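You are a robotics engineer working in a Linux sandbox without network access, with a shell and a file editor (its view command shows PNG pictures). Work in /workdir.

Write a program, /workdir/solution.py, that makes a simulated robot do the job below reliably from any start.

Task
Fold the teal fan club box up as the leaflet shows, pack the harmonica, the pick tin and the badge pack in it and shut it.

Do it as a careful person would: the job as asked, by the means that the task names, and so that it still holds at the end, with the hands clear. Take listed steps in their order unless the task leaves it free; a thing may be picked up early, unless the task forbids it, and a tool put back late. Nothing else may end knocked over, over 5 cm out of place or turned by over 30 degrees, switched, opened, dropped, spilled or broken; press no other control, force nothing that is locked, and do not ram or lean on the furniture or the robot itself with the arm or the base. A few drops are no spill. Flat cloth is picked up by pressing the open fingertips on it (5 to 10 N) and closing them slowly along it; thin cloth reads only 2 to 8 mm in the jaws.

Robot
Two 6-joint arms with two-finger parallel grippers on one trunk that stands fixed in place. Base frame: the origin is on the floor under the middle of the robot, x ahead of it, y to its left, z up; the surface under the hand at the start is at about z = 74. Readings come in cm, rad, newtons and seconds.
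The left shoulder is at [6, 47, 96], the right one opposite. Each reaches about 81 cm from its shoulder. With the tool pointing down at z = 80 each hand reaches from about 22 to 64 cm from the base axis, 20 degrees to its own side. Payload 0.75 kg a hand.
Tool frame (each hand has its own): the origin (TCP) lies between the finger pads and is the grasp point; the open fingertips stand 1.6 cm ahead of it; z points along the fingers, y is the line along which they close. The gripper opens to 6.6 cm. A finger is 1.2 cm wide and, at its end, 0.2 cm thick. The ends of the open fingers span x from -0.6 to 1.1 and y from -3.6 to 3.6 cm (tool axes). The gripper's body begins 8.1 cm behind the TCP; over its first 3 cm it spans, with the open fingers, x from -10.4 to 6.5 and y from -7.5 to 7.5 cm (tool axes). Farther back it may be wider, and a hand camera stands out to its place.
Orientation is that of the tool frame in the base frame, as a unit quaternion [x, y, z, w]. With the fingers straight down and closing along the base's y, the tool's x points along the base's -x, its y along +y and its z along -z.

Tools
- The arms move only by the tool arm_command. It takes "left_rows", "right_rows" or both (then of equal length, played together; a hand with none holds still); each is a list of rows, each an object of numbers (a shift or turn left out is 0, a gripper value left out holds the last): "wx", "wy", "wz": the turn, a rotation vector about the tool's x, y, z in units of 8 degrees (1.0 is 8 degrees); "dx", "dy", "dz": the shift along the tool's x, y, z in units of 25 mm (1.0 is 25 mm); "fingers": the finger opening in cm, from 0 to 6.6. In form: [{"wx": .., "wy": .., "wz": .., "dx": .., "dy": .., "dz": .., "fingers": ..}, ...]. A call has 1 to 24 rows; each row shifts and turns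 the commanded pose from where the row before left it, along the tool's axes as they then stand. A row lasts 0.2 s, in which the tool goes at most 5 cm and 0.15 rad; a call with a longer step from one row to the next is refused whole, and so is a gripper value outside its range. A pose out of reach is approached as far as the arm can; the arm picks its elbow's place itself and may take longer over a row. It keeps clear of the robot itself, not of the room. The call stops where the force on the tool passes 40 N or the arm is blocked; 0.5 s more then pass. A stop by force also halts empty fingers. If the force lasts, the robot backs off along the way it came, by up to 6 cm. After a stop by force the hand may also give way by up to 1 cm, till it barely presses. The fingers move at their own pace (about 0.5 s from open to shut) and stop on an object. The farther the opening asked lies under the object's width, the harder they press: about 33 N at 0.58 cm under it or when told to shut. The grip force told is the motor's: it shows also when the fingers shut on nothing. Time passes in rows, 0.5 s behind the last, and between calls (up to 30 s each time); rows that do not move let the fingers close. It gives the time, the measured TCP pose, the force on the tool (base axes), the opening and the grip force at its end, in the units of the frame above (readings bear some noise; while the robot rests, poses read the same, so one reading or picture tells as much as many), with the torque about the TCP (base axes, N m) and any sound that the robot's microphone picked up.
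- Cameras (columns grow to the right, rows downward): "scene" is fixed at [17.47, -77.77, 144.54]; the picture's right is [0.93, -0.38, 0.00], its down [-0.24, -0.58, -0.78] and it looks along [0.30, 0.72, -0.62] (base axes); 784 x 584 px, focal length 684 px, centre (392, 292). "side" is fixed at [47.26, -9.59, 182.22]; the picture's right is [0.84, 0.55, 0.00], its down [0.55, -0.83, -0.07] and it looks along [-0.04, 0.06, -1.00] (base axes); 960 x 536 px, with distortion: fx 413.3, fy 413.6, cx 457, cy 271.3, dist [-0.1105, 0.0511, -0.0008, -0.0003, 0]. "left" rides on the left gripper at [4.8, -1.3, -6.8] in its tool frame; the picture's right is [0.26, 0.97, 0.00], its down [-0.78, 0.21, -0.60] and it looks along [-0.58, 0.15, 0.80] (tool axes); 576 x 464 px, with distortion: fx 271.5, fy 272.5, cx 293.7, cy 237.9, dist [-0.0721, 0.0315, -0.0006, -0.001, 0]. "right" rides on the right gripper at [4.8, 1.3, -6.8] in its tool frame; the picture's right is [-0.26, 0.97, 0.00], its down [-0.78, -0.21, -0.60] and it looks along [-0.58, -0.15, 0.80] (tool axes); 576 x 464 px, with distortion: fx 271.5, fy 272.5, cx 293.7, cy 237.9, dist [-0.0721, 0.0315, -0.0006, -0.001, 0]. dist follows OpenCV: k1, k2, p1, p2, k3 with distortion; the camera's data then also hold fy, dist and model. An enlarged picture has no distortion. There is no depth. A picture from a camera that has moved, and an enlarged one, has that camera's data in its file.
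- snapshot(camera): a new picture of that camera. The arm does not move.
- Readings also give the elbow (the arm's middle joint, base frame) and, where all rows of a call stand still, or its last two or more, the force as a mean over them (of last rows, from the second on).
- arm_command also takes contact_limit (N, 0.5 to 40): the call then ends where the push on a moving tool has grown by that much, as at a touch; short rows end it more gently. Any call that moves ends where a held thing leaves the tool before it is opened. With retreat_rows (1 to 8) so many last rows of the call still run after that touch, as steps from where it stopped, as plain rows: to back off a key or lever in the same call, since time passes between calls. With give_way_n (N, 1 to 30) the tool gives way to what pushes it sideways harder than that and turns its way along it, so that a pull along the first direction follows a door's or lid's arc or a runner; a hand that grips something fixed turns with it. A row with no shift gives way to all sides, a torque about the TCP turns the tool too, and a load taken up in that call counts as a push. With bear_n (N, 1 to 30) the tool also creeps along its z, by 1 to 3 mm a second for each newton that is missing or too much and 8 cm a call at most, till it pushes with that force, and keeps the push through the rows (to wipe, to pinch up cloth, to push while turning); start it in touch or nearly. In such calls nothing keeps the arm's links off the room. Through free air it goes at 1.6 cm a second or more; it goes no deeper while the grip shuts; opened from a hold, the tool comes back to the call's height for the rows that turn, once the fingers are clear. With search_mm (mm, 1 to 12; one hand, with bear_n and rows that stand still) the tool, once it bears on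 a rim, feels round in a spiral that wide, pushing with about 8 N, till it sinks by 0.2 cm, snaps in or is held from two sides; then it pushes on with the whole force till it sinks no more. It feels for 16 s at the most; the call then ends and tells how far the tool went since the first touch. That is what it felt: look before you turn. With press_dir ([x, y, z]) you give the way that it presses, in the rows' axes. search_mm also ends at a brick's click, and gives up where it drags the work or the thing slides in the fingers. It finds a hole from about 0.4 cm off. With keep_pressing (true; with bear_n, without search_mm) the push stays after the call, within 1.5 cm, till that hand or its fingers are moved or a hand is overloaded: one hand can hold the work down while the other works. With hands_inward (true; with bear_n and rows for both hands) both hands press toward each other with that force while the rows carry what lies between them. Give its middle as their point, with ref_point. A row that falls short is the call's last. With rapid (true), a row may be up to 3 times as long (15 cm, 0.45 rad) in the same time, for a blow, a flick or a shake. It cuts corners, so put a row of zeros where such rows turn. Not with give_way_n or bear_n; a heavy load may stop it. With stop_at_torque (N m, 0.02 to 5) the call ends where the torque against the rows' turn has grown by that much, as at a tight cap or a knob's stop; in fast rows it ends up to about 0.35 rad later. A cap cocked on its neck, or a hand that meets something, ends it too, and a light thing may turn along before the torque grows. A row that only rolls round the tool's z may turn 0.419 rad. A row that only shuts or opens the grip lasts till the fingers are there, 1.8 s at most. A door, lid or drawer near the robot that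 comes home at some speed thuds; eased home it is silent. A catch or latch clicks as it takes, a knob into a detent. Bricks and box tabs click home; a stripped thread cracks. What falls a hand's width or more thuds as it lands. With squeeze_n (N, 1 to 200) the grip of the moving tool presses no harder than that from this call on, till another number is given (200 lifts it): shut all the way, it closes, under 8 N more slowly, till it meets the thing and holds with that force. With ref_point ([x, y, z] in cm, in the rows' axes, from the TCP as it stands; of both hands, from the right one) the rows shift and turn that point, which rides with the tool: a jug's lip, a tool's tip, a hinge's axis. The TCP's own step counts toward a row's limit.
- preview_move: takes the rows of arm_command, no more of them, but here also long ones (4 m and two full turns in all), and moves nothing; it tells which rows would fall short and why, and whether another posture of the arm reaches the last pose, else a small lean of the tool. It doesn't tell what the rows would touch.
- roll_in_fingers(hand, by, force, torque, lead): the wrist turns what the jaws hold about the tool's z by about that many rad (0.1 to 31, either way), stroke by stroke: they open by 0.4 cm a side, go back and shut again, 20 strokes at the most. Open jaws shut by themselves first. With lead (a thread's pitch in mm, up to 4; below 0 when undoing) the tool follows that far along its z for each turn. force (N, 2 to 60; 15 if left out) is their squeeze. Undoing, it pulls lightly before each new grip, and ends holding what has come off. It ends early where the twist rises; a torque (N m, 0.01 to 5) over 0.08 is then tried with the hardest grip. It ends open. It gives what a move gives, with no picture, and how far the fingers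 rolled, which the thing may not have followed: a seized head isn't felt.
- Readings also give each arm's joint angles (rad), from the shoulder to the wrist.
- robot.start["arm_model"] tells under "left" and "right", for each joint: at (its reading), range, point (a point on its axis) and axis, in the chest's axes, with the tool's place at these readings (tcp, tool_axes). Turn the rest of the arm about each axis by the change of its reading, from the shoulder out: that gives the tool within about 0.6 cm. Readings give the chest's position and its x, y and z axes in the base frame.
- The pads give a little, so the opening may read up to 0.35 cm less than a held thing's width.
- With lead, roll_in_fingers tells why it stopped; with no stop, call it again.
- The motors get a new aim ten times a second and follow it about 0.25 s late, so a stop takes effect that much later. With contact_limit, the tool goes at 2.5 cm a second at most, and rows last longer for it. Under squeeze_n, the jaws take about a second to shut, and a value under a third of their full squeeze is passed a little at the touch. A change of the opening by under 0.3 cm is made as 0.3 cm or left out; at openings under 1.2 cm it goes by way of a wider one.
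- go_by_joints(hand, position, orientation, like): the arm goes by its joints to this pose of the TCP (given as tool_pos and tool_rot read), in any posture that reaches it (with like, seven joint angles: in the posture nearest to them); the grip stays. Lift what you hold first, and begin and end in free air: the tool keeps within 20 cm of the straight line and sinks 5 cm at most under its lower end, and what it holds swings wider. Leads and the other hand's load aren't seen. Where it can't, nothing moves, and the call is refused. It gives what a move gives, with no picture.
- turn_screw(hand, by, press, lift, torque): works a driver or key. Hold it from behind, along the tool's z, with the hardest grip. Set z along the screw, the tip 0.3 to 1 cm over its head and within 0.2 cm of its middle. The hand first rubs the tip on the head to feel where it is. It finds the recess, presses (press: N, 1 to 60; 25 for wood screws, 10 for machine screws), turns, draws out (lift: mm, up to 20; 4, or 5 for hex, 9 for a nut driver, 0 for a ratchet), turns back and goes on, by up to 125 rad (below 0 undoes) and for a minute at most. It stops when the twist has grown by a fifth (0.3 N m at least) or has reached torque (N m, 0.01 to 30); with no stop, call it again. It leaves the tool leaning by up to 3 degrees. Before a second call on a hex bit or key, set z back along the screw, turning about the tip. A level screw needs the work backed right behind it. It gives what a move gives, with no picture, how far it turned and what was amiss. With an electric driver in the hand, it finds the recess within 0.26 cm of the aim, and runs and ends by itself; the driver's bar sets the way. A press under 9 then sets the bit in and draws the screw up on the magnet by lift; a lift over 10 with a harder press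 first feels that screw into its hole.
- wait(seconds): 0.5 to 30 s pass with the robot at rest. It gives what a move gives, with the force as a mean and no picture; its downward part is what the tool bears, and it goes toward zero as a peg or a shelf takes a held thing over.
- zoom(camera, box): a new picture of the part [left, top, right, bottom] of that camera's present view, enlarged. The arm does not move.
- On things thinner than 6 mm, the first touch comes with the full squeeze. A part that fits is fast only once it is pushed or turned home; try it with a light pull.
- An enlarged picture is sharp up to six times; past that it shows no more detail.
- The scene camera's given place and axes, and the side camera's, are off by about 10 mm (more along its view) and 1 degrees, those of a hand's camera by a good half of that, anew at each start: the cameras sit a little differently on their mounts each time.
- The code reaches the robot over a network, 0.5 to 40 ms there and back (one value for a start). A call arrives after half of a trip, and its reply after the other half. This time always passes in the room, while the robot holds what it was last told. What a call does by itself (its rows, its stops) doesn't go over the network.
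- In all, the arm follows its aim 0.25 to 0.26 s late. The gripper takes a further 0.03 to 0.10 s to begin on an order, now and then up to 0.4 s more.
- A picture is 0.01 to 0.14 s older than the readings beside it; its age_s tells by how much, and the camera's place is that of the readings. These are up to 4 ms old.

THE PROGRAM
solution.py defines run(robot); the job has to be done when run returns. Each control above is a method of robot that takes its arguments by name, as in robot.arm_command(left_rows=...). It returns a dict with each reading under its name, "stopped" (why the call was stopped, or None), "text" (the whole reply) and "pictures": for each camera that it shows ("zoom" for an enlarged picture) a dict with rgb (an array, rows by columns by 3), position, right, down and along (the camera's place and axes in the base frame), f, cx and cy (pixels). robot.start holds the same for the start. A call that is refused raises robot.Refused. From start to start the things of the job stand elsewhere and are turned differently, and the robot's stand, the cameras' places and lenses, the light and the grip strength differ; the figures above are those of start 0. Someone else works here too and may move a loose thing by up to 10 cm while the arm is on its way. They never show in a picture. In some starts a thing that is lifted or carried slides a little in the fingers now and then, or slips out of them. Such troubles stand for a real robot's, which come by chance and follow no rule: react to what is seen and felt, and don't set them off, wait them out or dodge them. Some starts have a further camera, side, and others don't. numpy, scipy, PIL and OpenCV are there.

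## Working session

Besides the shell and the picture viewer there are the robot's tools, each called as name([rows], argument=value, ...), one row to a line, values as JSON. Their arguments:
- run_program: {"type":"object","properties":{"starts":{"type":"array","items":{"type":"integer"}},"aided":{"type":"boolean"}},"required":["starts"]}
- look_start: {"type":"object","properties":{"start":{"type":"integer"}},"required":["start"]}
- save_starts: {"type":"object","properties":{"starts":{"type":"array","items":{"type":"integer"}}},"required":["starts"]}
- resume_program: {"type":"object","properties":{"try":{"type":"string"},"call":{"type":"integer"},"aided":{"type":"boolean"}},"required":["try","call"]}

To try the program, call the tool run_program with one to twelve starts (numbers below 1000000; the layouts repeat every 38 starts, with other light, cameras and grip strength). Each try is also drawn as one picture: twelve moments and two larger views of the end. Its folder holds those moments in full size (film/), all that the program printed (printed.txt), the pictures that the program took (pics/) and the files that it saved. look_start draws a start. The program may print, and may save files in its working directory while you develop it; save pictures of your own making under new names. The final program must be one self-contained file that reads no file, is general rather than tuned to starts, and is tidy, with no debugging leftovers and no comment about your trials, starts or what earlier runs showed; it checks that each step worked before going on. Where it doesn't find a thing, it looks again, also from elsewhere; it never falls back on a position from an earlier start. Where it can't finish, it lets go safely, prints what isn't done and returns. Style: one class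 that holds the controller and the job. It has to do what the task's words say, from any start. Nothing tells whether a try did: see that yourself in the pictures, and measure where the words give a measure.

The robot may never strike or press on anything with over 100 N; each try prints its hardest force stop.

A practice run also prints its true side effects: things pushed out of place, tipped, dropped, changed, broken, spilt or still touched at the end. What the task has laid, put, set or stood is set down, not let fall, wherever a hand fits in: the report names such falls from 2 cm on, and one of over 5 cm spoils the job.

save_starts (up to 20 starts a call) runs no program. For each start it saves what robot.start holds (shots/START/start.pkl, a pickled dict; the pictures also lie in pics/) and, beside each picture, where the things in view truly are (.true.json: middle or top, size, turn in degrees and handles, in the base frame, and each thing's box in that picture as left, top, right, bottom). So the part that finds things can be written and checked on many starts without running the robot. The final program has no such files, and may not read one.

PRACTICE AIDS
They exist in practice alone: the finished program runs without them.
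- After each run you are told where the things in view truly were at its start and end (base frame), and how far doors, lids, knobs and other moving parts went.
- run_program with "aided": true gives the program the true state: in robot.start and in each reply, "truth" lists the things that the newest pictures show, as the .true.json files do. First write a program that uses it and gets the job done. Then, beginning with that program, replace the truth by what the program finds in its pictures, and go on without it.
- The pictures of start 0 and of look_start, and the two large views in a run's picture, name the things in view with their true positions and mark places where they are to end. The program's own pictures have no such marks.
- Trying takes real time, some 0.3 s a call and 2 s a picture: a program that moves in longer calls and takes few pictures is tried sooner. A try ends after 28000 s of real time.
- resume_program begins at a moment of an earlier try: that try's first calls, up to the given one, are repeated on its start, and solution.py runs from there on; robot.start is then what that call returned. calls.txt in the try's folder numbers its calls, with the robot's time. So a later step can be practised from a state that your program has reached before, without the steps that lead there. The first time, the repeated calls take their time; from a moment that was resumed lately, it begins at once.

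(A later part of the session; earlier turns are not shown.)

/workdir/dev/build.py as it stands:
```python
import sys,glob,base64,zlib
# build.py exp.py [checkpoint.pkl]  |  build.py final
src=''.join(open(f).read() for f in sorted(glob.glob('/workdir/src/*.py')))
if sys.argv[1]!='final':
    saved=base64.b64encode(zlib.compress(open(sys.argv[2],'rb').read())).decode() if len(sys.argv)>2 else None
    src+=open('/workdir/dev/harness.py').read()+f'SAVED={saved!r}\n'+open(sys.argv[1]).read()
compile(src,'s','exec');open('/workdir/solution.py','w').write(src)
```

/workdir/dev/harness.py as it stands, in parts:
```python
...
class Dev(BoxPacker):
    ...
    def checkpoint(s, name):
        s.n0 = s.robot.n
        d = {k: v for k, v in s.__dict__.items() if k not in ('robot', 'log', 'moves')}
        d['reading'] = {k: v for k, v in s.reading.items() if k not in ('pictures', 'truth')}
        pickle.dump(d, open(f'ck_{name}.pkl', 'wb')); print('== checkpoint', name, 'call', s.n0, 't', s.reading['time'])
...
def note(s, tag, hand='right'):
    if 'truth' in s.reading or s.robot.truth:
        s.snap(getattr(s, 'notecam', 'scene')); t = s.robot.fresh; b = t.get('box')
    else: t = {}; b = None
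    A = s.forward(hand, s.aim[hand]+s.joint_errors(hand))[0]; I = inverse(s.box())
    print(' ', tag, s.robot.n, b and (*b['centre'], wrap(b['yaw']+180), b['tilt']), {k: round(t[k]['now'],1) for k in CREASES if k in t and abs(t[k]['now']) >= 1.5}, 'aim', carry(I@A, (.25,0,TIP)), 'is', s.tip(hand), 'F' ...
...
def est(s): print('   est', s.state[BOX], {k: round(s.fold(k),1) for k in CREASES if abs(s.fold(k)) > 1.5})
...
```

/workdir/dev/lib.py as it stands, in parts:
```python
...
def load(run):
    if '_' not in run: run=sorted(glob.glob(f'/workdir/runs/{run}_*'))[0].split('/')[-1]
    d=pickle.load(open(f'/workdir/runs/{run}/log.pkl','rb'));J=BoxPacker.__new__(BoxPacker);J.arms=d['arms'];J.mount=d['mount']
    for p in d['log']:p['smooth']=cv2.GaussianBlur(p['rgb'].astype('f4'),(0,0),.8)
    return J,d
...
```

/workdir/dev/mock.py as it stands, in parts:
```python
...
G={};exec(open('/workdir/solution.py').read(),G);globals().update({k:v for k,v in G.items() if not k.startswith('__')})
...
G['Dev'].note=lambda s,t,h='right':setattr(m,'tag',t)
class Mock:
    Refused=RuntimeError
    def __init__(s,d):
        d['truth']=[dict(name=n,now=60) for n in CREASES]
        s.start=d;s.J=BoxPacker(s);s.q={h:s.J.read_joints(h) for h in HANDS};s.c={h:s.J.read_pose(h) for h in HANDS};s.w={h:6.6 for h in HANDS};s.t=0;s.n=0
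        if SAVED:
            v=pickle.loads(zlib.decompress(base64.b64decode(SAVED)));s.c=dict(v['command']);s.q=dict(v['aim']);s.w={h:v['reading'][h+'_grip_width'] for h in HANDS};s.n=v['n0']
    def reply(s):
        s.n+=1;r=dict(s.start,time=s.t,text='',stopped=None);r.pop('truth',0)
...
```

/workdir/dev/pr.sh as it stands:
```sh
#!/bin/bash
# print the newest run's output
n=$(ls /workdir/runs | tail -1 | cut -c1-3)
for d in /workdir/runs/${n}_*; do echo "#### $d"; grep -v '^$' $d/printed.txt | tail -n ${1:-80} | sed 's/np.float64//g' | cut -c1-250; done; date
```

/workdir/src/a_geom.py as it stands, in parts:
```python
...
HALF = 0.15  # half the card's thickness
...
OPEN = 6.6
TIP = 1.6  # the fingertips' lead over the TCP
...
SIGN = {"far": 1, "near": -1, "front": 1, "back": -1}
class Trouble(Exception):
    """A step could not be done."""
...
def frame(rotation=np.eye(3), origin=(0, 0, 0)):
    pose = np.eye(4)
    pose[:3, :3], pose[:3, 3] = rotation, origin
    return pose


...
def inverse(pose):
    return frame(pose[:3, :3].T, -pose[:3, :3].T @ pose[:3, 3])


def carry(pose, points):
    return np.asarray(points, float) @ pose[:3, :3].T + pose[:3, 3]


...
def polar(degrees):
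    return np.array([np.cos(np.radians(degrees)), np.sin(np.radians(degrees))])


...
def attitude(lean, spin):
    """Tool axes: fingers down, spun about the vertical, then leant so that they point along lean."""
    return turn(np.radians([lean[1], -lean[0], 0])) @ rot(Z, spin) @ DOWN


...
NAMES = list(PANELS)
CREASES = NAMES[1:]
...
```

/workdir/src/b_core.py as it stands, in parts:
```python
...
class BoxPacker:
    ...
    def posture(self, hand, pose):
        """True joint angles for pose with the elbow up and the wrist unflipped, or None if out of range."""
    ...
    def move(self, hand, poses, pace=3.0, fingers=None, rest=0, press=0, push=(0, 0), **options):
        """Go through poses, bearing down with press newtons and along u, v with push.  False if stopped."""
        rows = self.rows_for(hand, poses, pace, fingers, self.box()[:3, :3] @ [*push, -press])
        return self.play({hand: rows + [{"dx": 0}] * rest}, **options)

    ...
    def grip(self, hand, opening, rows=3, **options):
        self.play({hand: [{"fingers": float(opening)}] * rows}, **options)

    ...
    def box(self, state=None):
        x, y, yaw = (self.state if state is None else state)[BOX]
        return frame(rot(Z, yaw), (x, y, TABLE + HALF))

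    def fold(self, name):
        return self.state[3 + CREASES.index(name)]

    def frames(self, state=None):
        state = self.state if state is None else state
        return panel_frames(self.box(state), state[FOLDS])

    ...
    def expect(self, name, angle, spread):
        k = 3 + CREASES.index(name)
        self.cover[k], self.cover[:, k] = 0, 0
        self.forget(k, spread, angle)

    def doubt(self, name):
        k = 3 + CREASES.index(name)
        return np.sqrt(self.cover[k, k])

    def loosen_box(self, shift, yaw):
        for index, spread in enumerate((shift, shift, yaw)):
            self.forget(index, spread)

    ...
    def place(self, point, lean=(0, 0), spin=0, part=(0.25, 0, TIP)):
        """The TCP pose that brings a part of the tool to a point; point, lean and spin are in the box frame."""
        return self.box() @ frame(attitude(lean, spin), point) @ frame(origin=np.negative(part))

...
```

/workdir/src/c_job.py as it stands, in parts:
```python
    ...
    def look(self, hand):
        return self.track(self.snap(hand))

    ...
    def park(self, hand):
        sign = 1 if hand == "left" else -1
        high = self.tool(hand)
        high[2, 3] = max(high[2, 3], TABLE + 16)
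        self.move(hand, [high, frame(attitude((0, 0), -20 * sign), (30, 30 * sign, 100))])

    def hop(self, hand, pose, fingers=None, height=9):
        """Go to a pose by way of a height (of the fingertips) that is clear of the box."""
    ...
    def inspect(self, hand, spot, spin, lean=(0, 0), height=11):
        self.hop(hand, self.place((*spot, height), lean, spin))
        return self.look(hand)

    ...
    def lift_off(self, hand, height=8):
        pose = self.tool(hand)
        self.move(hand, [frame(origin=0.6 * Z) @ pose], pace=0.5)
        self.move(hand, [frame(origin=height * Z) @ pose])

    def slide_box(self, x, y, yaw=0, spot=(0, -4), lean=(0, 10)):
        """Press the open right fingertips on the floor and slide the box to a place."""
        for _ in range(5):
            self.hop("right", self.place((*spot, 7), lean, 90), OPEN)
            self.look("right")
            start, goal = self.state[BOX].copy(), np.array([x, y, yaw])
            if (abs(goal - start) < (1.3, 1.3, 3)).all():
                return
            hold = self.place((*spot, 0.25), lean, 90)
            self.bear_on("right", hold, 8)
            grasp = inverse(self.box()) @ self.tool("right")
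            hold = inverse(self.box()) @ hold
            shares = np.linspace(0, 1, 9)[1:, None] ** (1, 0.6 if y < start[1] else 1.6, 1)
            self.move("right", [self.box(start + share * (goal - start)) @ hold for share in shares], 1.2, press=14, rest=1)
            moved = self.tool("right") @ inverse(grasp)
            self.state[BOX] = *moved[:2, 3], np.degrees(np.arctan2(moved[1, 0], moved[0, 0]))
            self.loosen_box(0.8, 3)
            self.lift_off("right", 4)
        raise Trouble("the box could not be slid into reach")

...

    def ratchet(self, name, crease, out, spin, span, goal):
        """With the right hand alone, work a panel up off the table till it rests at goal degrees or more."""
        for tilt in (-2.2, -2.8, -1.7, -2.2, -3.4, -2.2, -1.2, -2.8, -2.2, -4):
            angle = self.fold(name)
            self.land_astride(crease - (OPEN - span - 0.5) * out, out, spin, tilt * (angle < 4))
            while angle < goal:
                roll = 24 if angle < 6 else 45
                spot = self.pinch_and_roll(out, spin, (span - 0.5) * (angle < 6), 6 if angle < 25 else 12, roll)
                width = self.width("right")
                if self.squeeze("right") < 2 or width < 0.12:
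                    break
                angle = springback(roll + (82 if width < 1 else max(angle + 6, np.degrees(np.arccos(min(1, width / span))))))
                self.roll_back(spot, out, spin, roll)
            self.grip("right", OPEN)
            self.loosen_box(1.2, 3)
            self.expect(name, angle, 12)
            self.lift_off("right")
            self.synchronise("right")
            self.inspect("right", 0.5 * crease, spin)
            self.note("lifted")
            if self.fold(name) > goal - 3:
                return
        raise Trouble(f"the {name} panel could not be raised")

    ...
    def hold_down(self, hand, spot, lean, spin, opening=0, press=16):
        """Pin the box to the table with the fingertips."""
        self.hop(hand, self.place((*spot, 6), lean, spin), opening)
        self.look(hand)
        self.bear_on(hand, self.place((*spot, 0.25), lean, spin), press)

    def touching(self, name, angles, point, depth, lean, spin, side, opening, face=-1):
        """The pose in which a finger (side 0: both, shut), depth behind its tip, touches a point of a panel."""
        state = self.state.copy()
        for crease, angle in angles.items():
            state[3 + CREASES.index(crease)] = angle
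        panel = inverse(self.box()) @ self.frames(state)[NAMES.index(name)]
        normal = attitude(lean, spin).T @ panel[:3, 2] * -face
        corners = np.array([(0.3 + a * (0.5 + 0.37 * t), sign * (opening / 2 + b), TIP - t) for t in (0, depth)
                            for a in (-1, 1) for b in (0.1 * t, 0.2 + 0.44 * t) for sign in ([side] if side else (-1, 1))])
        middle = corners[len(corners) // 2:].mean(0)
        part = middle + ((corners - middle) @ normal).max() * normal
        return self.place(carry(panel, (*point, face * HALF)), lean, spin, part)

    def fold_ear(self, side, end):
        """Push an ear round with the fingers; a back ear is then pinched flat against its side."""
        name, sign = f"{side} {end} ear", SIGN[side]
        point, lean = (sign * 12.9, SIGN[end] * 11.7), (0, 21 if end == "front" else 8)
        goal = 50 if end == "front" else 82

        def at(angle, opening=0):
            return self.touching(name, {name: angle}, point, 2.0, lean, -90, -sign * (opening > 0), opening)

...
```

```bash
cd /workdir; python3 - <<'E'
s=open('src/c_job.py').read()
i=s.index('    def fold_ear(')
s=s[:i]+'''    def measure(self, hand, names, views):
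        """Look from one view (spot, spin, lean) after another till these folds have been seen."""
        for spot, spin, lean in views:
            self.hop(hand, self.place((*spot, 11), lean, spin), OPEN)
            self.look(hand)
            if max(map(self.doubt, names)) < 4:
                return True
        return False

    def fold_ear(self, side, end):
        """Push an ear round with the shut right fingers; its side gives way meanwhile."""
        name, sign, way = f"{side} {end} ear", SIGN[side], SIGN[end]
        lean = (-12 * sign, 8) if end == "back" else (-4 * sign, 12)

        def at(angle):
            give = np.interp(angle, (0, 15, 40, 60, 80, 120), (0, 5, 11, 11, 5, -10))
            return self.touching(name, {name: angle, side: self.fold(side) + give}, (sign * 12.5, way * 13),
                                 np.interp(angle, (0, 80), (2.3, 3.2)), lean, -90, 0, 0)

        for last in (120, 128, 135):
            first = self.fold(name) - 18
            self.hop("right", frame(origin=7 * Z) @ at(first))
            self.look("right")
            self.move("right", [frame(origin=3 * Z) @ at(first), at(first)], 1.5, 0)
            self.move("right", [at(angle) for angle in np.linspace(first, last, 12)[1:]], 1.0, rest=1)
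            self.note("pushed")
            self.move("right", [at(90), at(45)], 1.5)
            self.lift_off("right", 6)
            self.loosen_box(0.3, 1.5)
            self.expect(name, 50, 18)
            self.expect(side, self.fold(side), 3)
            seen = self.measure("right", [name], [((sign * 5, way * 6 + 1), -90, (0, 12)), ((sign * 2, way * 4), -90, (10 * sign, 12))])
            self.note("ear")
            self.est()
            if seen and self.fold(name) > 52:
                return
        raise Trouble(f"the {name} does not stay folded in")
'''
open('src/c_job.py','w').write(s)
E
cat > dev/e9.py <<'E'
def experiment(j):
    j.hold_down('left',(0,16.7),(10,-27),0,press=22);j.note('hold','left')
    j.fold_ear('far','front')
    j.lift_off('left',4)
    j.hold_down('left',(0,11.2),(10,-33),0,press=18);j.note('hold','left')
    j.fold_ear('far','back')
    j.lift_off('left',4);j.park('left')
    j.slide_box(40.5,-21);j.note('slid');j.park('right')
    j.checkpoint('far')
    j.hold_down('left',(0,11.2),(14,-33),0,press=18);j.note('hold','left')
    j.fold_ear('near','back')
    j.lift_off('left',4)
    j.hold_down('left',(0,16.7),(14,-27),0,press=22);j.note('hold','left')
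    j.fold_ear('near','front')
    j.lift_off('left',4);j.park('left')
    j.checkpoint('ears')
E
cat >> dev/mock.py <<'E'
E
python3 - <<'E'
s=open('/workdir/dev/mock.py').read()
s=s.replace("class Mock:","""def _track(s,p,*a,**k):
    for n in CREASES:
        if s.doubt(n)>4: s.expect(n,getattr(s,'mockrest',{}).get(n,s.fold(n)+10*('ear' in n)),1)
    return 100
G['Dev'].track=_track
class Mock:""")
open('/workdir/dev/mock.py','w').write(s)
E
python3 dev/build.py dev/e9.py runs/025_start2/ck_hold.pkl; python3 dev/mock.py 2
```

```text
MOCK call 166 after hold hands/stand/table/card/items [ 0.17 10.36  4.76  4.11  2.24]
MOCK call 169 after pushed hands/stand/table/card/items [ 1.39 10.36  4.76  5.41  2.24]
MOCK call 170 after pushed hands/stand/table/card/items [ 1.17 10.36  4.76  5.41  2.24]
MOCK call 174 after ear hands/stand/table/card/items [ 0.8  10.92  9.41 99.    9.31]
MOCK call 176 after ear hands/stand/table/card/items [ 1.69 10.42  4.58  3.68 22.1 ]
MOCK call 201 after ear hands/stand/table/card/items [99.   11.72  6.77  1.16 21.35]
== checkpoint far call 206 t 73.39999999999999
MOCK call 213 after hold hands/stand/table/card/items [99.    0.26  3.52  2.59 22.1 ]
MOCK call 214 after hold hands/stand/table/card/items [99.    0.77  3.52  2.59 22.1 ]
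MOCK call 226 after hold hands/stand/table/card/items [1.73 4.12 4.18 4.77 2.92]
MOCK call 228 after hold hands/stand/table/card/items [1.15 1.18 4.18 3.25 2.92]
MOCK call 229 after hold hands/stand/table/card/items [0.06 1.74 4.18 3.47 2.92]
MOCK call 232 after pushed hands/stand/table/card/items [0.22 7.98 4.18 4.77 2.92]
MOCK call 233 after pushed hands/stand/table/card/items [0.33 9.53 4.18 5.1  2.92]
== checkpoint ears call 237 t 121.90000000000005
ok 237 122
```

```bash
cd /workdir; cat > /tmp/r.py <<'E'
import pickle,numpy as np
G={};exec(''.join(open(f).read() for f in ['src/a_geom.py','src/b_core.py','src/c_job.py']),G);globals().update({k:v for k,v in G.items() if not k.startswith('__')})
class R: start=pickle.load(open('shots/2/start.pkl','rb'))
j=BoxPacker(R)
print(j.arms['left']['range'])
def minlean(hand,p,d,spin):
    for k in range(0,50,2):
        if j.posture(hand,frame(attitude(np.array(d)*k,spin),p)@frame(origin=(0,0,-TIP))) is not None: return k
for p in[(47.5,-7,77),(40,-13,77),(49.5,-6,77),(42,-12,77),(29,-6,77),(37,-12,77),(38,-2,77),(36,-2,77),(34,-2,77),(38,-4,77),(36,-4,77)]:
    print(p,[[minlean('left',p,d,s) for d in((0,-1),(.26,-.97),(.5,-.87))] for s in(0,90,-90)])
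E
python3 /tmp/r.py
```

```text
[[-3.05433  3.05433]
 [-1.81514  1.22173]
 [ 0.03491  3.10669]
 [-3.05433  3.05433]
 [-1.8326   2.19911]
 [-3.05433  3.05433]]
(47.5, -7, 77) [[44, 32, 28], [44, 32, 28], [44, 32, 28]]
(40, -13, 77) [[40, 32, 30], [40, 32, 30], [40, 32, 30]]
(49.5, -6, 77) [[None, 34, 30], [None, 34, 30], [None, 34, 30]]
(42, -12, 77) [[44, 34, 32], [44, 34, 32], [44, 34, 32]]
(29, -6, 77) [[0, 0, 0], [0, 0, 0], [0, 0, 0]]
(37, -12, 77) [[28, 24, 22], [28, 24, 22], [28, 24, 22]]
(38, -2, 77) [[0, 0, 0], [0, 0, 0], [0, 0, 0]]
(36, -2, 77) [[0, 0, 0], [0, 0, 0], [0, 0, 0]]
(34, -2, 77) [[0, 0, 0], [0, 0, 0], [0, 0, 0]]
(38, -4, 77) [[6, 4, 4], [6, 4, 4], [6, 4, 4]]
(36, -4, 77) [[2, 2, 2], [2, 2, 2], [2, 2, 2]]
```

```bash
cd /workdir; python3 - <<'E'
s=open('src/c_job.py').read()
i=s.index('    def touching(')
s=s[:i]+'''    def panel(self, name, angles):
        """A panel's frame within the box frame, with some fold angles changed."""
        state = self.state.copy()
        for crease, angle in angles.items():
            state[3 + CREASES.index(crease)] = angle
        return inverse(self.box()) @ self.frames(state)[NAMES.index(name)]

    def touching(self, panel, point, depth, lean, spin):
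        """The pose in which the last depth cm of the shut fingers touch a panel's outer face, the tips over point."""
        normal = attitude(lean, spin).T @ panel[:3, 2]
        corners = np.array([(a * (0.5 + 0.37 * t), b * (0.2 + 0.44 * t), -t)
                            for t in (0, depth) for a in (-1, 1) for b in (-1, 1)])
        return self.place(carry(panel, (*point, -HALF - (corners @ normal).max())), lean, spin)

    def measure(self, hand, names, views):
        """Look from one view (spot, spin, lean) after another till these folds have been seen."""
        for spot, spin, lean in views:
            self.hop(hand, self.place((*spot, 11), lean, spin), OPEN)
            self.look(hand)
            if max(map(self.doubt, names)) < 4:
                return True
        return False

    def fold_ear(self, side, end):
        """Push an ear round with the shut fingers; its side gives way meanwhile."""
        name, sign, way = f"{side} {end} ear", SIGN[side], SIGN[end]
        if end == "back":
            hand, lean, spin = "right", (-10 * sign, 8), -90
            views = [((sign * 5, -5), -90, (0, 12)), ((sign * 2, -3), -90, (10 * sign, 12))]
        else:
            hand, lean, spin = "left", (12, -35 if side == "far" else -30), 90
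            views = [((sign * 3, 15), 90, (15, -28)), ((sign * 3, 13), 20, (20, -28))]

        def at(angle):
            give = np.interp(angle, (0, 15, 40, 60, 80, 120), (0, 5, 11, 11, 5, -10))
            return self.touching(self.panel(name, {name: angle, side: self.fold(side) + give}),
                                 (sign * 10.5, way * 12.7), 2.2, lean, spin)

        for last in (120, 128, 135):
            first = self.fold(name) - 20
            self.hop(hand, frame(origin=8 * Z) @ at(first))
            self.look(hand)
            self.move(hand, [frame(origin=3 * Z) @ at(first - 8), at(first)], 1.5, 0)
            self.note("down", hand)
            self.move(hand, [at(angle) for angle in np.linspace(first, 60, 6)[1:]], 1.0, rest=1)
            self.note("half", hand)
            self.move(hand, [at(angle) for angle in np.linspace(60, last, 6)[1:]], 1.0, rest=1)
            self.note("pushed", hand)
            self.move(hand, [at(90), at(45)], 1.5)
            self.lift_off(hand, 6)
            self.loosen_box(0.3, 1.5)
            self.expect(name, 50, 18)
            self.expect(side, self.fold(side), 3)
            seen = self.measure(hand, [name], views)
            self.note("ear", hand)
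            self.est()
            if seen and self.fold(name) > 52:
                return
        raise Trouble(f"the {name} does not stay folded in")
'''
open('src/c_job.py','w').write(s)
E
cat > dev/e9.py <<'E'
def experiment(j):
    j.hold_down('left',(0,11.2),(10,-33),0,press=18);j.note('hold','left')
    j.fold_ear('far','back')
    j.lift_off('left',9)
    j.hold_down('right',(0,-3),(0,15),-90,OPEN);j.note('hold')
    j.fold_ear('far','front')
    j.lift_off('right',4);j.park('left')
    j.slide_box(40.5,-21);j.note('slid');j.park('right')
    j.checkpoint('far')
    j.hold_down('left',(0,11.2),(14,-33),0,press=18);j.note('hold','left')
    j.fold_ear('near','back')
    j.lift_off('left',9)
    j.hold_down('right',(0,-3),(0,15),-90,OPEN);j.note('hold')
    j.fold_ear('near','front')
    j.lift_off('right',4);j.park('left')
    j.checkpoint('ears')
E
python3 dev/build.py dev/e9.py runs/025_start2/ck_hold.pkl; python3 dev/mock.py 2
```

```text
Traceback (most recent call last):
  File "<string>", line 991, in run
  File "<string>", line 1009, in experiment
  File "<string>", line 910, in fold_ear
  File "<string>", line 500, in move
  File "<string>", line 490, in rows_for
  File "<string>", line 466, in trace
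Trouble: the left hand cannot reach [49.9 -8.2 78.5] [0.83 1.19 0.62 0.34 0.75 2.24] 182 36
```

```bash
cd /workdir; python3 - <<'E'
s=open('src/c_job.py').read()
s=s.replace('''"right", (-10 * sign, 8), -90''','''"right", (-10 if side == "far" else 0, 8), -90''')
s=s.replace('''(12, -35 if side == "far" else -30), 90''','''(15, -32) if side == "far" else (0, -30), 90''')
open('src/c_job.py','w').write(s)
E
cat > dev/e9.py <<'E'
def experiment(j):
    j.park('left')
    for side,place in(('near',(40,-20)),('far',(35,-19))):
        j.slide_box(*place);j.note('slid');j.hop('right',j.place((0,-12,14),(0,10),-90))
        j.hold_down('left',(0,11.2),(12,-30),0,press=18);j.note('hold','left')
        j.fold_ear(side,'back')
        j.lift_off('left',9)
        j.hold_down('right',(0,-3),(0,15),-90,OPEN);j.note('hold')
        j.fold_ear(side,'front')
        j.lift_off('right',4);j.park('left')
        j.checkpoint(side)
E
python3 dev/build.py dev/e9.py runs/025_start2/ck_hold.pkl; python3 dev/mock.py 2
```

```text
== checkpoint near call 207 t 76.70000000000003
MOCK call 213 after ear hands/stand/table/card/items [99.    8.99  6.8   0.93 21.38]
MOCK call 242 after hold hands/stand/table/card/items [99.    8.99  2.28  3.43  0.18]
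MOCK call 243 after down hands/stand/table/card/items [99.    8.99  2.58  3.43 -0.13]
== checkpoint far call 252 t 146.4
ok 252 146
```

```bash
cd /workdir; python3 - <<'E'
s=open('src/c_job.py').read()
s=s.replace('''else (0, -30), 90''','''else (0, -30), 0''')
s=s.replace('''[((sign * 3, 15), 90, (15, -28)), ((sign * 3, 13), 20, (20, -28))]''','''[((sign * 5, 13), 20, (15, -28)), ((sign * 3, 15), 90, (15, -28))]''')
s=s.replace("def slide_box(self, x, y, yaw=0, spot=(0, -4), lean=(0, 10)):","def slide_box(self, x, y, yaw=0, spot=(0, -3), lean=(0, 12), spin=90):")
s=s.replace("self.place((*spot, 7), lean, 90)","self.place((*spot, 7), lean, spin)").replace("self.place((*spot, 0.25), lean, 90)","self.place((*spot, 0.25), lean, spin)")
open('src/c_job.py','w').write(s)
E
sed -i 's/j.slide_box(\*place)/j.slide_box(*place,spin=-90)/' dev/e9.py
python3 dev/build.py dev/e9.py runs/025_start2/ck_hold.pkl; python3 dev/mock.py 2
```

```text
== checkpoint near call 206 t 70.80000000000001
== checkpoint far call 249 t 127.90000000000006
ok 249 128
```

resume_program(try="025_start2", call=154, aided=true)

```text
start 2: the program ran to its end; ended at 345 s after 116 calls; force stops 0; side effects: none; picture: runs/027_start2/film.png
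truly, at the start (base frame, cm): teal fan club box middle [39.8, -9.8, 74.1], turned 174.0 degrees; harmonica middle [49.1, 19.6, 75.8], turned 95.0 degrees; teal fan club box inside top [39.8, -9.9, 74.3], turned 174.0 degrees; pick tin middle [41.1, 18.8, 75.8], turned 95.0 degrees; badge pack middle [31.6, 18.0, 75.9], turned 95.0 degrees; teal fan club box right side middle [29.2, -8.7, 74.1], turned to -0.0 degrees (shut 90.0, open 0.0); teal fan club box right front ear middle [30.3, 2.5, 74.1], turned to -0.0 degrees (shut 90.0, open 0.0); teal fan club box right back ear middle [28.1, -19.8, 74.1], turned to 0.0 degrees (shut 90.0, open 0.0); picking board middle [39.6, 18.7, 74.4], turned 95.0 degrees; teal fan club box front wall middle [40.9, 1.3, 74.1], turned to -0.0 degrees (shut 90.0, open 0.0); teal fan club box back wall middle [38.7, -20.9, 74.1], turned to -0.0 degrees (shut 90.0, open 0.0); teal fan club box wall top middle [41.2, 4.2, 74.1], turned to -0.0 degrees (shut 90.0, open 0.0); teal fan club box inner wall middle [41.5, 7.0, 74.1], turned to 0.0 degrees (shut 90.0, open 0.0); teal fan club box left side middle [50.4, -10.8, 74.1], turned to -0.0 degrees (shut 90.0, open 0.0); teal fan club box right lid wing middle [28.0, -30.9, 74.1], turned to 0.0 degrees (shut 90.0, open 0.0); teal fan club box left front ear middle [51.5, 0.4, 74.1], turned to -0.0 degrees (shut 90.0, open 0.0)
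truly, at the end (base frame, cm): teal fan club box middle [35.1, -19.5, 74.1], turned 180.0 degrees; harmonica middle [49.1, 19.6, 75.8], turned 95.0 degrees; teal fan club box inside top [35.1, -19.7, 74.3], turned 180.0 degrees; pick tin middle [41.1, 18.8, 75.8], turned 95.0 degrees; badge pack middle [31.6, 18.0, 75.9], turned 95.0 degrees; teal fan club box back wall middle [35.1, -30.7, 74.2], turned to 0.2 degrees (shut 90.0, open 0.0); teal fan club box right back ear middle [27.6, -28.9, 77.7], turned to 66.7 degrees (shut 90.0, open 0.0); teal fan club box left back ear middle [42.3, -28.9, 77.6], turned to 69.9 degrees (shut 90.0, open 0.0); teal fan club box right side middle [25.6, -19.5, 76.2], turned to 55.5 degrees (shut 90.0, open 0.0); teal fan club box left side middle [44.6, -19.6, 76.3], turned to 59.1 degrees (shut 90.0, open 0.0); teal fan club box right front ear middle [27.7, -9.6, 77.6], turned to 58.3 degrees (shut 90.0, open 0.0); teal fan club box left front ear middle [42.5, -9.8, 77.6], turned to 59.9 degrees (shut 90.0, open 0.0); teal fan club box front wall middle [35.2, -8.4, 74.2], turned to 0.0 degrees (shut 90.0, open 0.0); teal fan club box wall top middle [35.2, -5.5, 74.2], turned to 0.9 degrees (shut 90.0, open 0.0); teal fan club box lid middle [35.0, -41.4, 74.2], turned to -0.2 degrees (shut 90.0, open 0.0); teal fan club box inner wall middle [35.2, -2.7, 74.2], turned to -0.0 degrees (shut 90.0, open 0.0)
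truly, parts that move: teal fan club box right side turns from 90 (shut) to 0 (open) degrees: -0 at the start, -0 to 83.9 on the way, 55.5 at the end; teal fan club box right front ear turns from 90 (shut) to 0 (open) degrees: -0 at the start, -0 to 118.4 on the way, 58.3 at the end; teal fan club box right back ear turns from 90 (shut) to 0 (open) degrees: 0 at the start, -2.1 to 133.2 on the way, 66.7 at the end; teal fan club box front wall turns from 90 (shut) to 0 (open) degrees: -0 at the start, -0.1 to 1 on the way, 0 at the end; teal fan club box back wall turns from 90 (shut) to 0 (open) degrees: -0 at the start, -1.3 to 0.4 on the way, 0.2 at the end; teal fan club box wall top turns from 90 (shut) to 0 (open) degrees: -0 at the start, -0 to 0.9 on the way, 0.9 at the end; teal fan club box inner wall turns from 90 (shut) to 0 (open) degrees: 0 at the start, 0 to 0 on the way, -0 at the end; teal fan club box left side turns from 90 (shut) to 0 (open) degrees: -0 at the start, -0 to 88.5 on the way, 59.1 at the end
```

```bash
cd /workdir; dev/pr.sh
```

```text
#### /workdir/runs/027_start2
  slid 165 (38.6, -19.6, 74.1, 0.0, 0) {'near': 63.9, 'far': 64.2} aim [ 0.13 -3.01  7.  ] is [ 0.22 -3.    6.77] F [ 0. -1. -4.] w 6.59 0.0
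  hold 171 (38.7, -19.7, 74.2, 0.0, 0) {'near': 63.9, 'far': 64.2} aim [-0.   11.2   0.25] is [ 0.08 11.27  0.36] F [-9. 17. 30.] w 0.0 20.6
  down 175 (39.6, -19.7, 74.1, 3.0, 0) {'near': 28.3, 'near back ear': -2.1, 'far': 64.2} aim [-12.65 -11.57   0.45] is [-12.85 -11.49   0.58] F [-2.  3.  6.] w 2.22 0.0
  half 177 (39.7, -19.7, 74.2, 4.0, 0) {'near': 83.9, 'near back ear': 35.3, 'far': 64.2} aim [ -5.99 -12.14   2.99] is [ -6.08 -12.22   3.  ] F [-6. -2.  1.] w 0.0 4.4
  pushed 179 (39.7, -19.7, 74.2, 4.0, 0) {'near': 54.9, 'near back ear': 133.2, 'far': 64.2} aim [-6.12 -6.84  4.35] is [-6.06 -7.01  4.33] F [-2. -3.  1.] w 0.0 4.2
  ear 185 (39.7, -19.8, 74.2, 4.0, 0) {'near': 54.8, 'near back ear': 67.3, 'far': 64.2} aim [-6.11 -4.52 11.  ] is [-5.96 -4.64 10.96] F [-6. -3.  0.] w 6.59 0.0
   est [ 40.06 -19.69   4.19] {'near': (58.5), 'near back ear': (66.5), 'far': (64.7)}
  hold 192 (39.7, -19.7, 74.1, 4.0, 0) {'near': 54.8, 'near back ear': 67.2, 'far': 64.2} aim [-0.   -3.    0.25] is [-0.15 -3.22  0.16] F [-5. -4. 26.] w 6.59 0.0
  down 196 (39.7, -19.7, 74.1, 4.0, 0) {'near': 54.8, 'near back ear': 67.2, 'far': 64.2} aim [-12.71  11.57  -0.14] is [-12.61  11.63  -0.05] F [0. 1. 6.] w 0.0 21.1
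  half 198 (39.7, -19.7, 74.1, 4.0, 0) {'near': 72.5, 'near front ear': 51.0, 'near back ear': 67.2, 'far': 64.2} aim [-6.04 11.51  3.38] is [-6.35 11.53  2.97] F [-6.  9.  2.] w 0.0 21.0
  pushed 200 (39.7, -19.7, 74.1, 4.0, 0) {'near': 55.3, 'near front ear': 118.4, 'near back ear': 67.2, 'far': 64.2} aim [-6.81  6.53  4.45] is [-6.44  6.84  4.18] F [-4. 12.  1.] w 0.0 20.8
  ear 208 (39.7, -19.7, 74.1, 4.0, 0) {'near': 55.5, 'near front ear': 59.2, 'near back ear': 67.2, 'far': 64.2} aim [-3.01 15.   11.  ] is [-2.93 14.99 10.8 ] F [ 4. -8. -2.] w 6.59 0.2
   est [ 40.35 -19.63   3.94] {'near': (56.9), 'near front ear': (59.3), 'near back ear': (66.8), 'far': (64.6)}
== checkpoint near call 211 t 278.5
  slid 222 (35.7, -19.2, 74.1, 3.0, 0) {'near': 55.5, 'near front ear': 58.3, 'near back ear': 66.8, 'far': 64.1} aim [-0.56 -3.35  7.  ] is [-0.68 -3.3   6.97] F [ 0.  1. -5.] w 6.59 0.1
  hold 232 (35.7, -19.3, 74.2, 3.0, 0) {'near': 55.5, 'near front ear': 58.3, 'near back ear': 66.8, 'far': 64.1} aim [-0.   11.2   0.25] is [ 0.05 11.49  0.35] F [-7. 16. 30.] w 0.0 21.3
  down 236 (35.1, -19.6, 74.1, 0.0, 0) {'near': 55.5, 'near front ear': 58.3, 'far': 50.7} aim [ 12.44 -11.65   0.54] is [ 12.33 -11.83   0.3 ] F [0. 1. 1.] w 0.33 0.1
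  half 238 (35.1, -19.6, 74.3, 0.0, 1) {'near front ear': 58.3, 'near back ear': 66.7, 'far': 88.5, 'far back ear': 33.5} aim [  5.91 -11.98   3.02] is [  6.13 -12.26   2.92] F [ 9.  0. -4.] w 0.0 20.3
  pushed 240 (35.1, -19.6, 74.2, 0.0, 0) {'near': 55.5, 'near front ear': 58.3, 'near back ear': 66.7, 'far': 67.1, 'far back ear': 137.1} aim [ 6.04 -7.04  4.42] is [ 6.09 -7.26  4.3 ] F [-7. -4.  1.] w 0.0 20.3
  ear 246 (35.1, -19.6, 74.1, 0.0, 0) {'near': 55.5, 'near front ear': 58.3, 'near back ear': 66.7, 'far': 62.1, 'far back ear': 69.9} aim [ 5.85 -4.35 11.  ] is [ 5.61 -4.3  11.13] F [ 7.  3. -2.] w 6.59 0.1
   est [ 35.72 -19.62  -0.14] {'near': (56.2), 'near front ear': (59.1), 'near back ear': (67.4), 'far': (62.5), 'far back ear': (70.6)}
  hold 253 (35.1, -19.6, 74.1, 0.0, 0) {'near': 55.5, 'near front ear': 58.3, 'near back ear': 66.7, 'far': 62.1, 'far back ear': 69.9} aim [-0.   -3.    0.25] is [-0.26 -3.24  0.2 ] F [-5. -5. 28.] w 6.51 0.1
  down 257 (35.1, -19.6, 74.1, 0.0, 0) {'near': 55.5, 'near front ear': 58.3, 'near back ear': 66.7, 'far': 62.2, 'far front ear': 1.9, 'far back ear': 69.9} aim [12.77 11.54  0.23] is [12.93 11.68  0.41] F [ 3. -3.  3.] w 0.0 21.4
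  half 259 (35.1, -19.6, 74.1, 0.0, 0) {'near': 55.5, 'near front ear': 58.3, 'near back ear': 66.7, 'far': 76.5, 'far front ear': 49.9, 'far back ear': 69.9} aim [ 5.82 11.64  3.15] is [ 6.29 11.89  3.41] F [ 1. -1. -5.] w 0.0 21.0
  pushed 261 (35.1, -19.6, 74.1, 0.0, 0) {'near': 55.5, 'near front ear': 58.3, 'near back ear': 66.7, 'far': 59.2, 'far front ear': 120.1, 'far back ear': 69.9} aim [6.44 6.48 4.29] is [6.54 6.69 4.02] F [-7. 11.  3.] w 0.0 20.8
  ear 267 (35.1, -19.5, 74.1, 0.0, 0) {'near': 55.5, 'near front ear': 58.3, 'near back ear': 66.7, 'far': 59.1, 'far front ear': 59.9, 'far back ear': 69.9} aim [ 4.9  12.97 11.  ] is [ 4.85 13.02 11.16] F [ 5. -8. -3.] w 6.59 0.1
   est [ 35.83 -19.59  -0.24] {'near': (56.1), 'near front ear': (59.0), 'near back ear': (67.5), 'far': (60.4), 'far front ear': (60.1), 'far back ear': (70.7)}
== checkpoint far call 270 t 344.6
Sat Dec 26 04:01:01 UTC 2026
```

```bash
cd /workdir; python3 - <<'E'
s=open('src/c_job.py').read()
s=s.replace('''            first = self.fold(name) - 20
            self.hop(hand, frame(origin=8 * Z) @ at(first))
            self.look(hand)
            self.move(hand, [frame(origin=3 * Z) @ at(first - 8), at(first)], 1.5, 0)
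            self.note("down", hand)
''','''            first = self.fold(name)
            aside = self.box()[:3, :3] @ (polar(first) * (sign, way) @ [X, Y])
            self.hop(hand, frame(origin=7 * Z + 2 * aside) @ at(first))
            self.look(hand)
            self.grip(hand, 0, 1)
            self.move(hand, [frame(origin=3 * Z + 2 * aside) @ at(first), frame(origin=1.3 * aside) @ at(first)], 1.5)
            self.note("down", hand)
''').replace("np.linspace(first, 60, 6)[1:]","np.linspace(first, 60, 6)")
s=s.replace("def ratchet(self, name, crease, out, spin, span, goal):","def ratchet(self, name, crease, out, spin, span, goal, most=45):")
s=s.replace("roll = 24 if angle < 6 else 45","roll = 24 if angle < 6 else most")
s=s.replace("self.inspect(\"right\", 0.5 * crease, spin)","self.inspect(\"right\", crease - 4 * out, spin)")
open('src/c_job.py','w').write(s)
E
cat > dev/e10.py <<'E'
def experiment(j):
    j.slide_box(35.5,-20.5,spin=-90)
    j.ratchet('inner',np.array([1.5,14.32]),np.array([0,1.]),0,4.78,40,30);j.est()
    j.checkpoint('inner')
    j.hold_down('right',(0,1),(0,15),-90,OPEN,18);j.note('hold')
    lean=(10,-33)
    at=lambda r,a:j.place((0,*(np.array([8.66,0])+r*polar(a))),lean,0)
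    j.hop('left',frame(origin=7*Z)@at(10.5,8));j.look('left');j.grip('left',0,1)
    j.move('left',[at(10.5,8)],1.5);j.note('down','left')
    for r,a in((8,14),(7,24),(6,35),(5,48),(4.3,62),(4,75),(4,88)):
        j.move('left',[at(r,a)],1,rest=1);j.note(f'{r} {a}','left')
    j.move('left',[at(4,70),at(5,45),at(7,35)],1);j.lift_off('left');j.note('off','left')
    j.lift_off('right',6)
    j.checkpoint('front')
E
python3 dev/build.py dev/e10.py runs/027_start2/ck_far.pkl; python3 dev/mock.py 2
```

```text
MOCK call 290 after closed hands/stand/table/card/items [99.   12.6   5.14  0.98 20.95]
== checkpoint inner call 298 t 31.200000000000003
== checkpoint front call 322 t 60.6
ok 322 61
```

resume_program(try="027_start2", call=270, aided=true)

```text
start 2: the program ran to its end; ended at 557 s after 149 calls; force stops 0; side effects: w box roll is still touched; w box inner is still touched; picture: runs/028_start2/film.png
truly, at the start (base frame, cm): teal fan club box middle [39.8, -9.8, 74.1], turned 174.0 degrees; harmonica middle [49.1, 19.6, 75.8], turned 95.0 degrees; teal fan club box inside top [39.8, -9.9, 74.3], turned 174.0 degrees; pick tin middle [41.1, 18.8, 75.8], turned 95.0 degrees; badge pack middle [31.6, 18.0, 75.9], turned 95.0 degrees; teal fan club box right side middle [29.2, -8.7, 74.1], turned to -0.0 degrees (shut 90.0, open 0.0); teal fan club box right front ear middle [30.3, 2.5, 74.1], turned to -0.0 degrees (shut 90.0, open 0.0); teal fan club box right back ear middle [28.1, -19.8, 74.1], turned to 0.0 degrees (shut 90.0, open 0.0); picking board middle [39.6, 18.7, 74.4], turned 95.0 degrees; teal fan club box front wall middle [40.9, 1.3, 74.1], turned to -0.0 degrees (shut 90.0, open 0.0); teal fan club box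 back wall middle [38.7, -20.9, 74.1], turned to -0.0 degrees (shut 90.0, open 0.0); teal fan club box wall top middle [41.2, 4.2, 74.1], turned to -0.0 degrees (shut 90.0, open 0.0); teal fan club box inner wall middle [41.5, 7.0, 74.1], turned to 0.0 degrees (shut 90.0, open 0.0); teal fan club box left side middle [50.4, -10.8, 74.1], turned to -0.0 degrees (shut 90.0, open 0.0); teal fan club box right lid wing middle [28.0, -30.9, 74.1], turned to 0.0 degrees (shut 90.0, open 0.0); teal fan club box left front ear middle [51.5, 0.4, 74.1], turned to -0.0 degrees (shut 90.0, open 0.0)
truly, at the end (base frame, cm): teal fan club box middle [37.1, -15.8, 74.2], turned 178.0 degrees; harmonica middle [49.1, 19.6, 75.8], turned 95.0 degrees; teal fan club box inside top [37.1, -16.0, 74.4], turned 178.0 degrees; pick tin middle [41.1, 18.8, 75.8], turned 95.0 degrees; badge pack middle [31.6, 18.0, 75.9], turned 95.0 degrees; teal fan club box inner wall middle [37.7, 0.5, 75.6], turned to 33.9 degrees (shut 90.0, open 0.0); teal fan club box wall top middle [37.6, -1.8, 74.1], turned to 2.6 degrees (shut 90.0, open 0.0); teal fan club box front wall middle [37.5, -4.7, 74.2], turned to -1.3 degrees (shut 90.0, open 0.0); teal fan club box left front ear middle [44.7, -6.3, 77.7], turned to 59.0 degrees (shut 90.0, open 0.0); teal fan club box right front ear middle [30.0, -5.7, 77.7], turned to 57.9 degrees (shut 90.0, open 0.0); teal fan club box left side middle [46.5, -16.2, 76.4], turned to 59.1 degrees (shut 90.0, open 0.0); picking board middle [39.6, 18.7, 74.4], turned 95.0 degrees; teal fan club box right side middle [27.5, -15.5, 76.3], turned to 55.4 degrees (shut 90.0, open 0.0); teal fan club box left back ear middle [43.9, -25.4, 77.7], turned to 69.2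 degrees (shut 90.0, open 0.0); teal fan club box right back ear middle [29.3, -25.0, 77.7], turned to 66.2 degrees (shut 90.0, open 0.0); teal fan club box back wall middle [36.7, -27.0, 74.2], turned to 0.0 degrees (shut 90.0, open 0.0)
truly, parts that move: teal fan club box right side turns from 90 (shut) to 0 (open) degrees: -0 at the start, -0 to 83.9 on the way, 55.4 at the end; teal fan club box right front ear turns from 90 (shut) to 0 (open) degrees: -0 at the start, -0 to 118.4 on the way, 57.9 at the end; teal fan club box right back ear turns from 90 (shut) to 0 (open) degrees: 0 at the start, -2.1 to 133.2 on the way, 66.2 at the end; teal fan club box front wall turns from 90 (shut) to 0 (open) degrees: -0 at the start, -2.4 to 1 on the way, -1.3 at the end; teal fan club box back wall turns from 90 (shut) to 0 (open) degrees: -0 at the start, -1.3 to 0.4 on the way, 0 at the end; teal fan club box wall top turns from 90 (shut) to 0 (open) degrees: -0 at the start, -0 to 20.5 on the way, 2.6 at the end; teal fan club box inner wall turns from 90 (shut) to 0 (open) degrees: 0 at the start, 0 to 42.6 on the way, 33.9 at the end; teal fan club box left side turns from 90 (shut) to 0 (open) degrees: -0 at the start, -0 to 88.5 on the way, 59.1 at the end
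```

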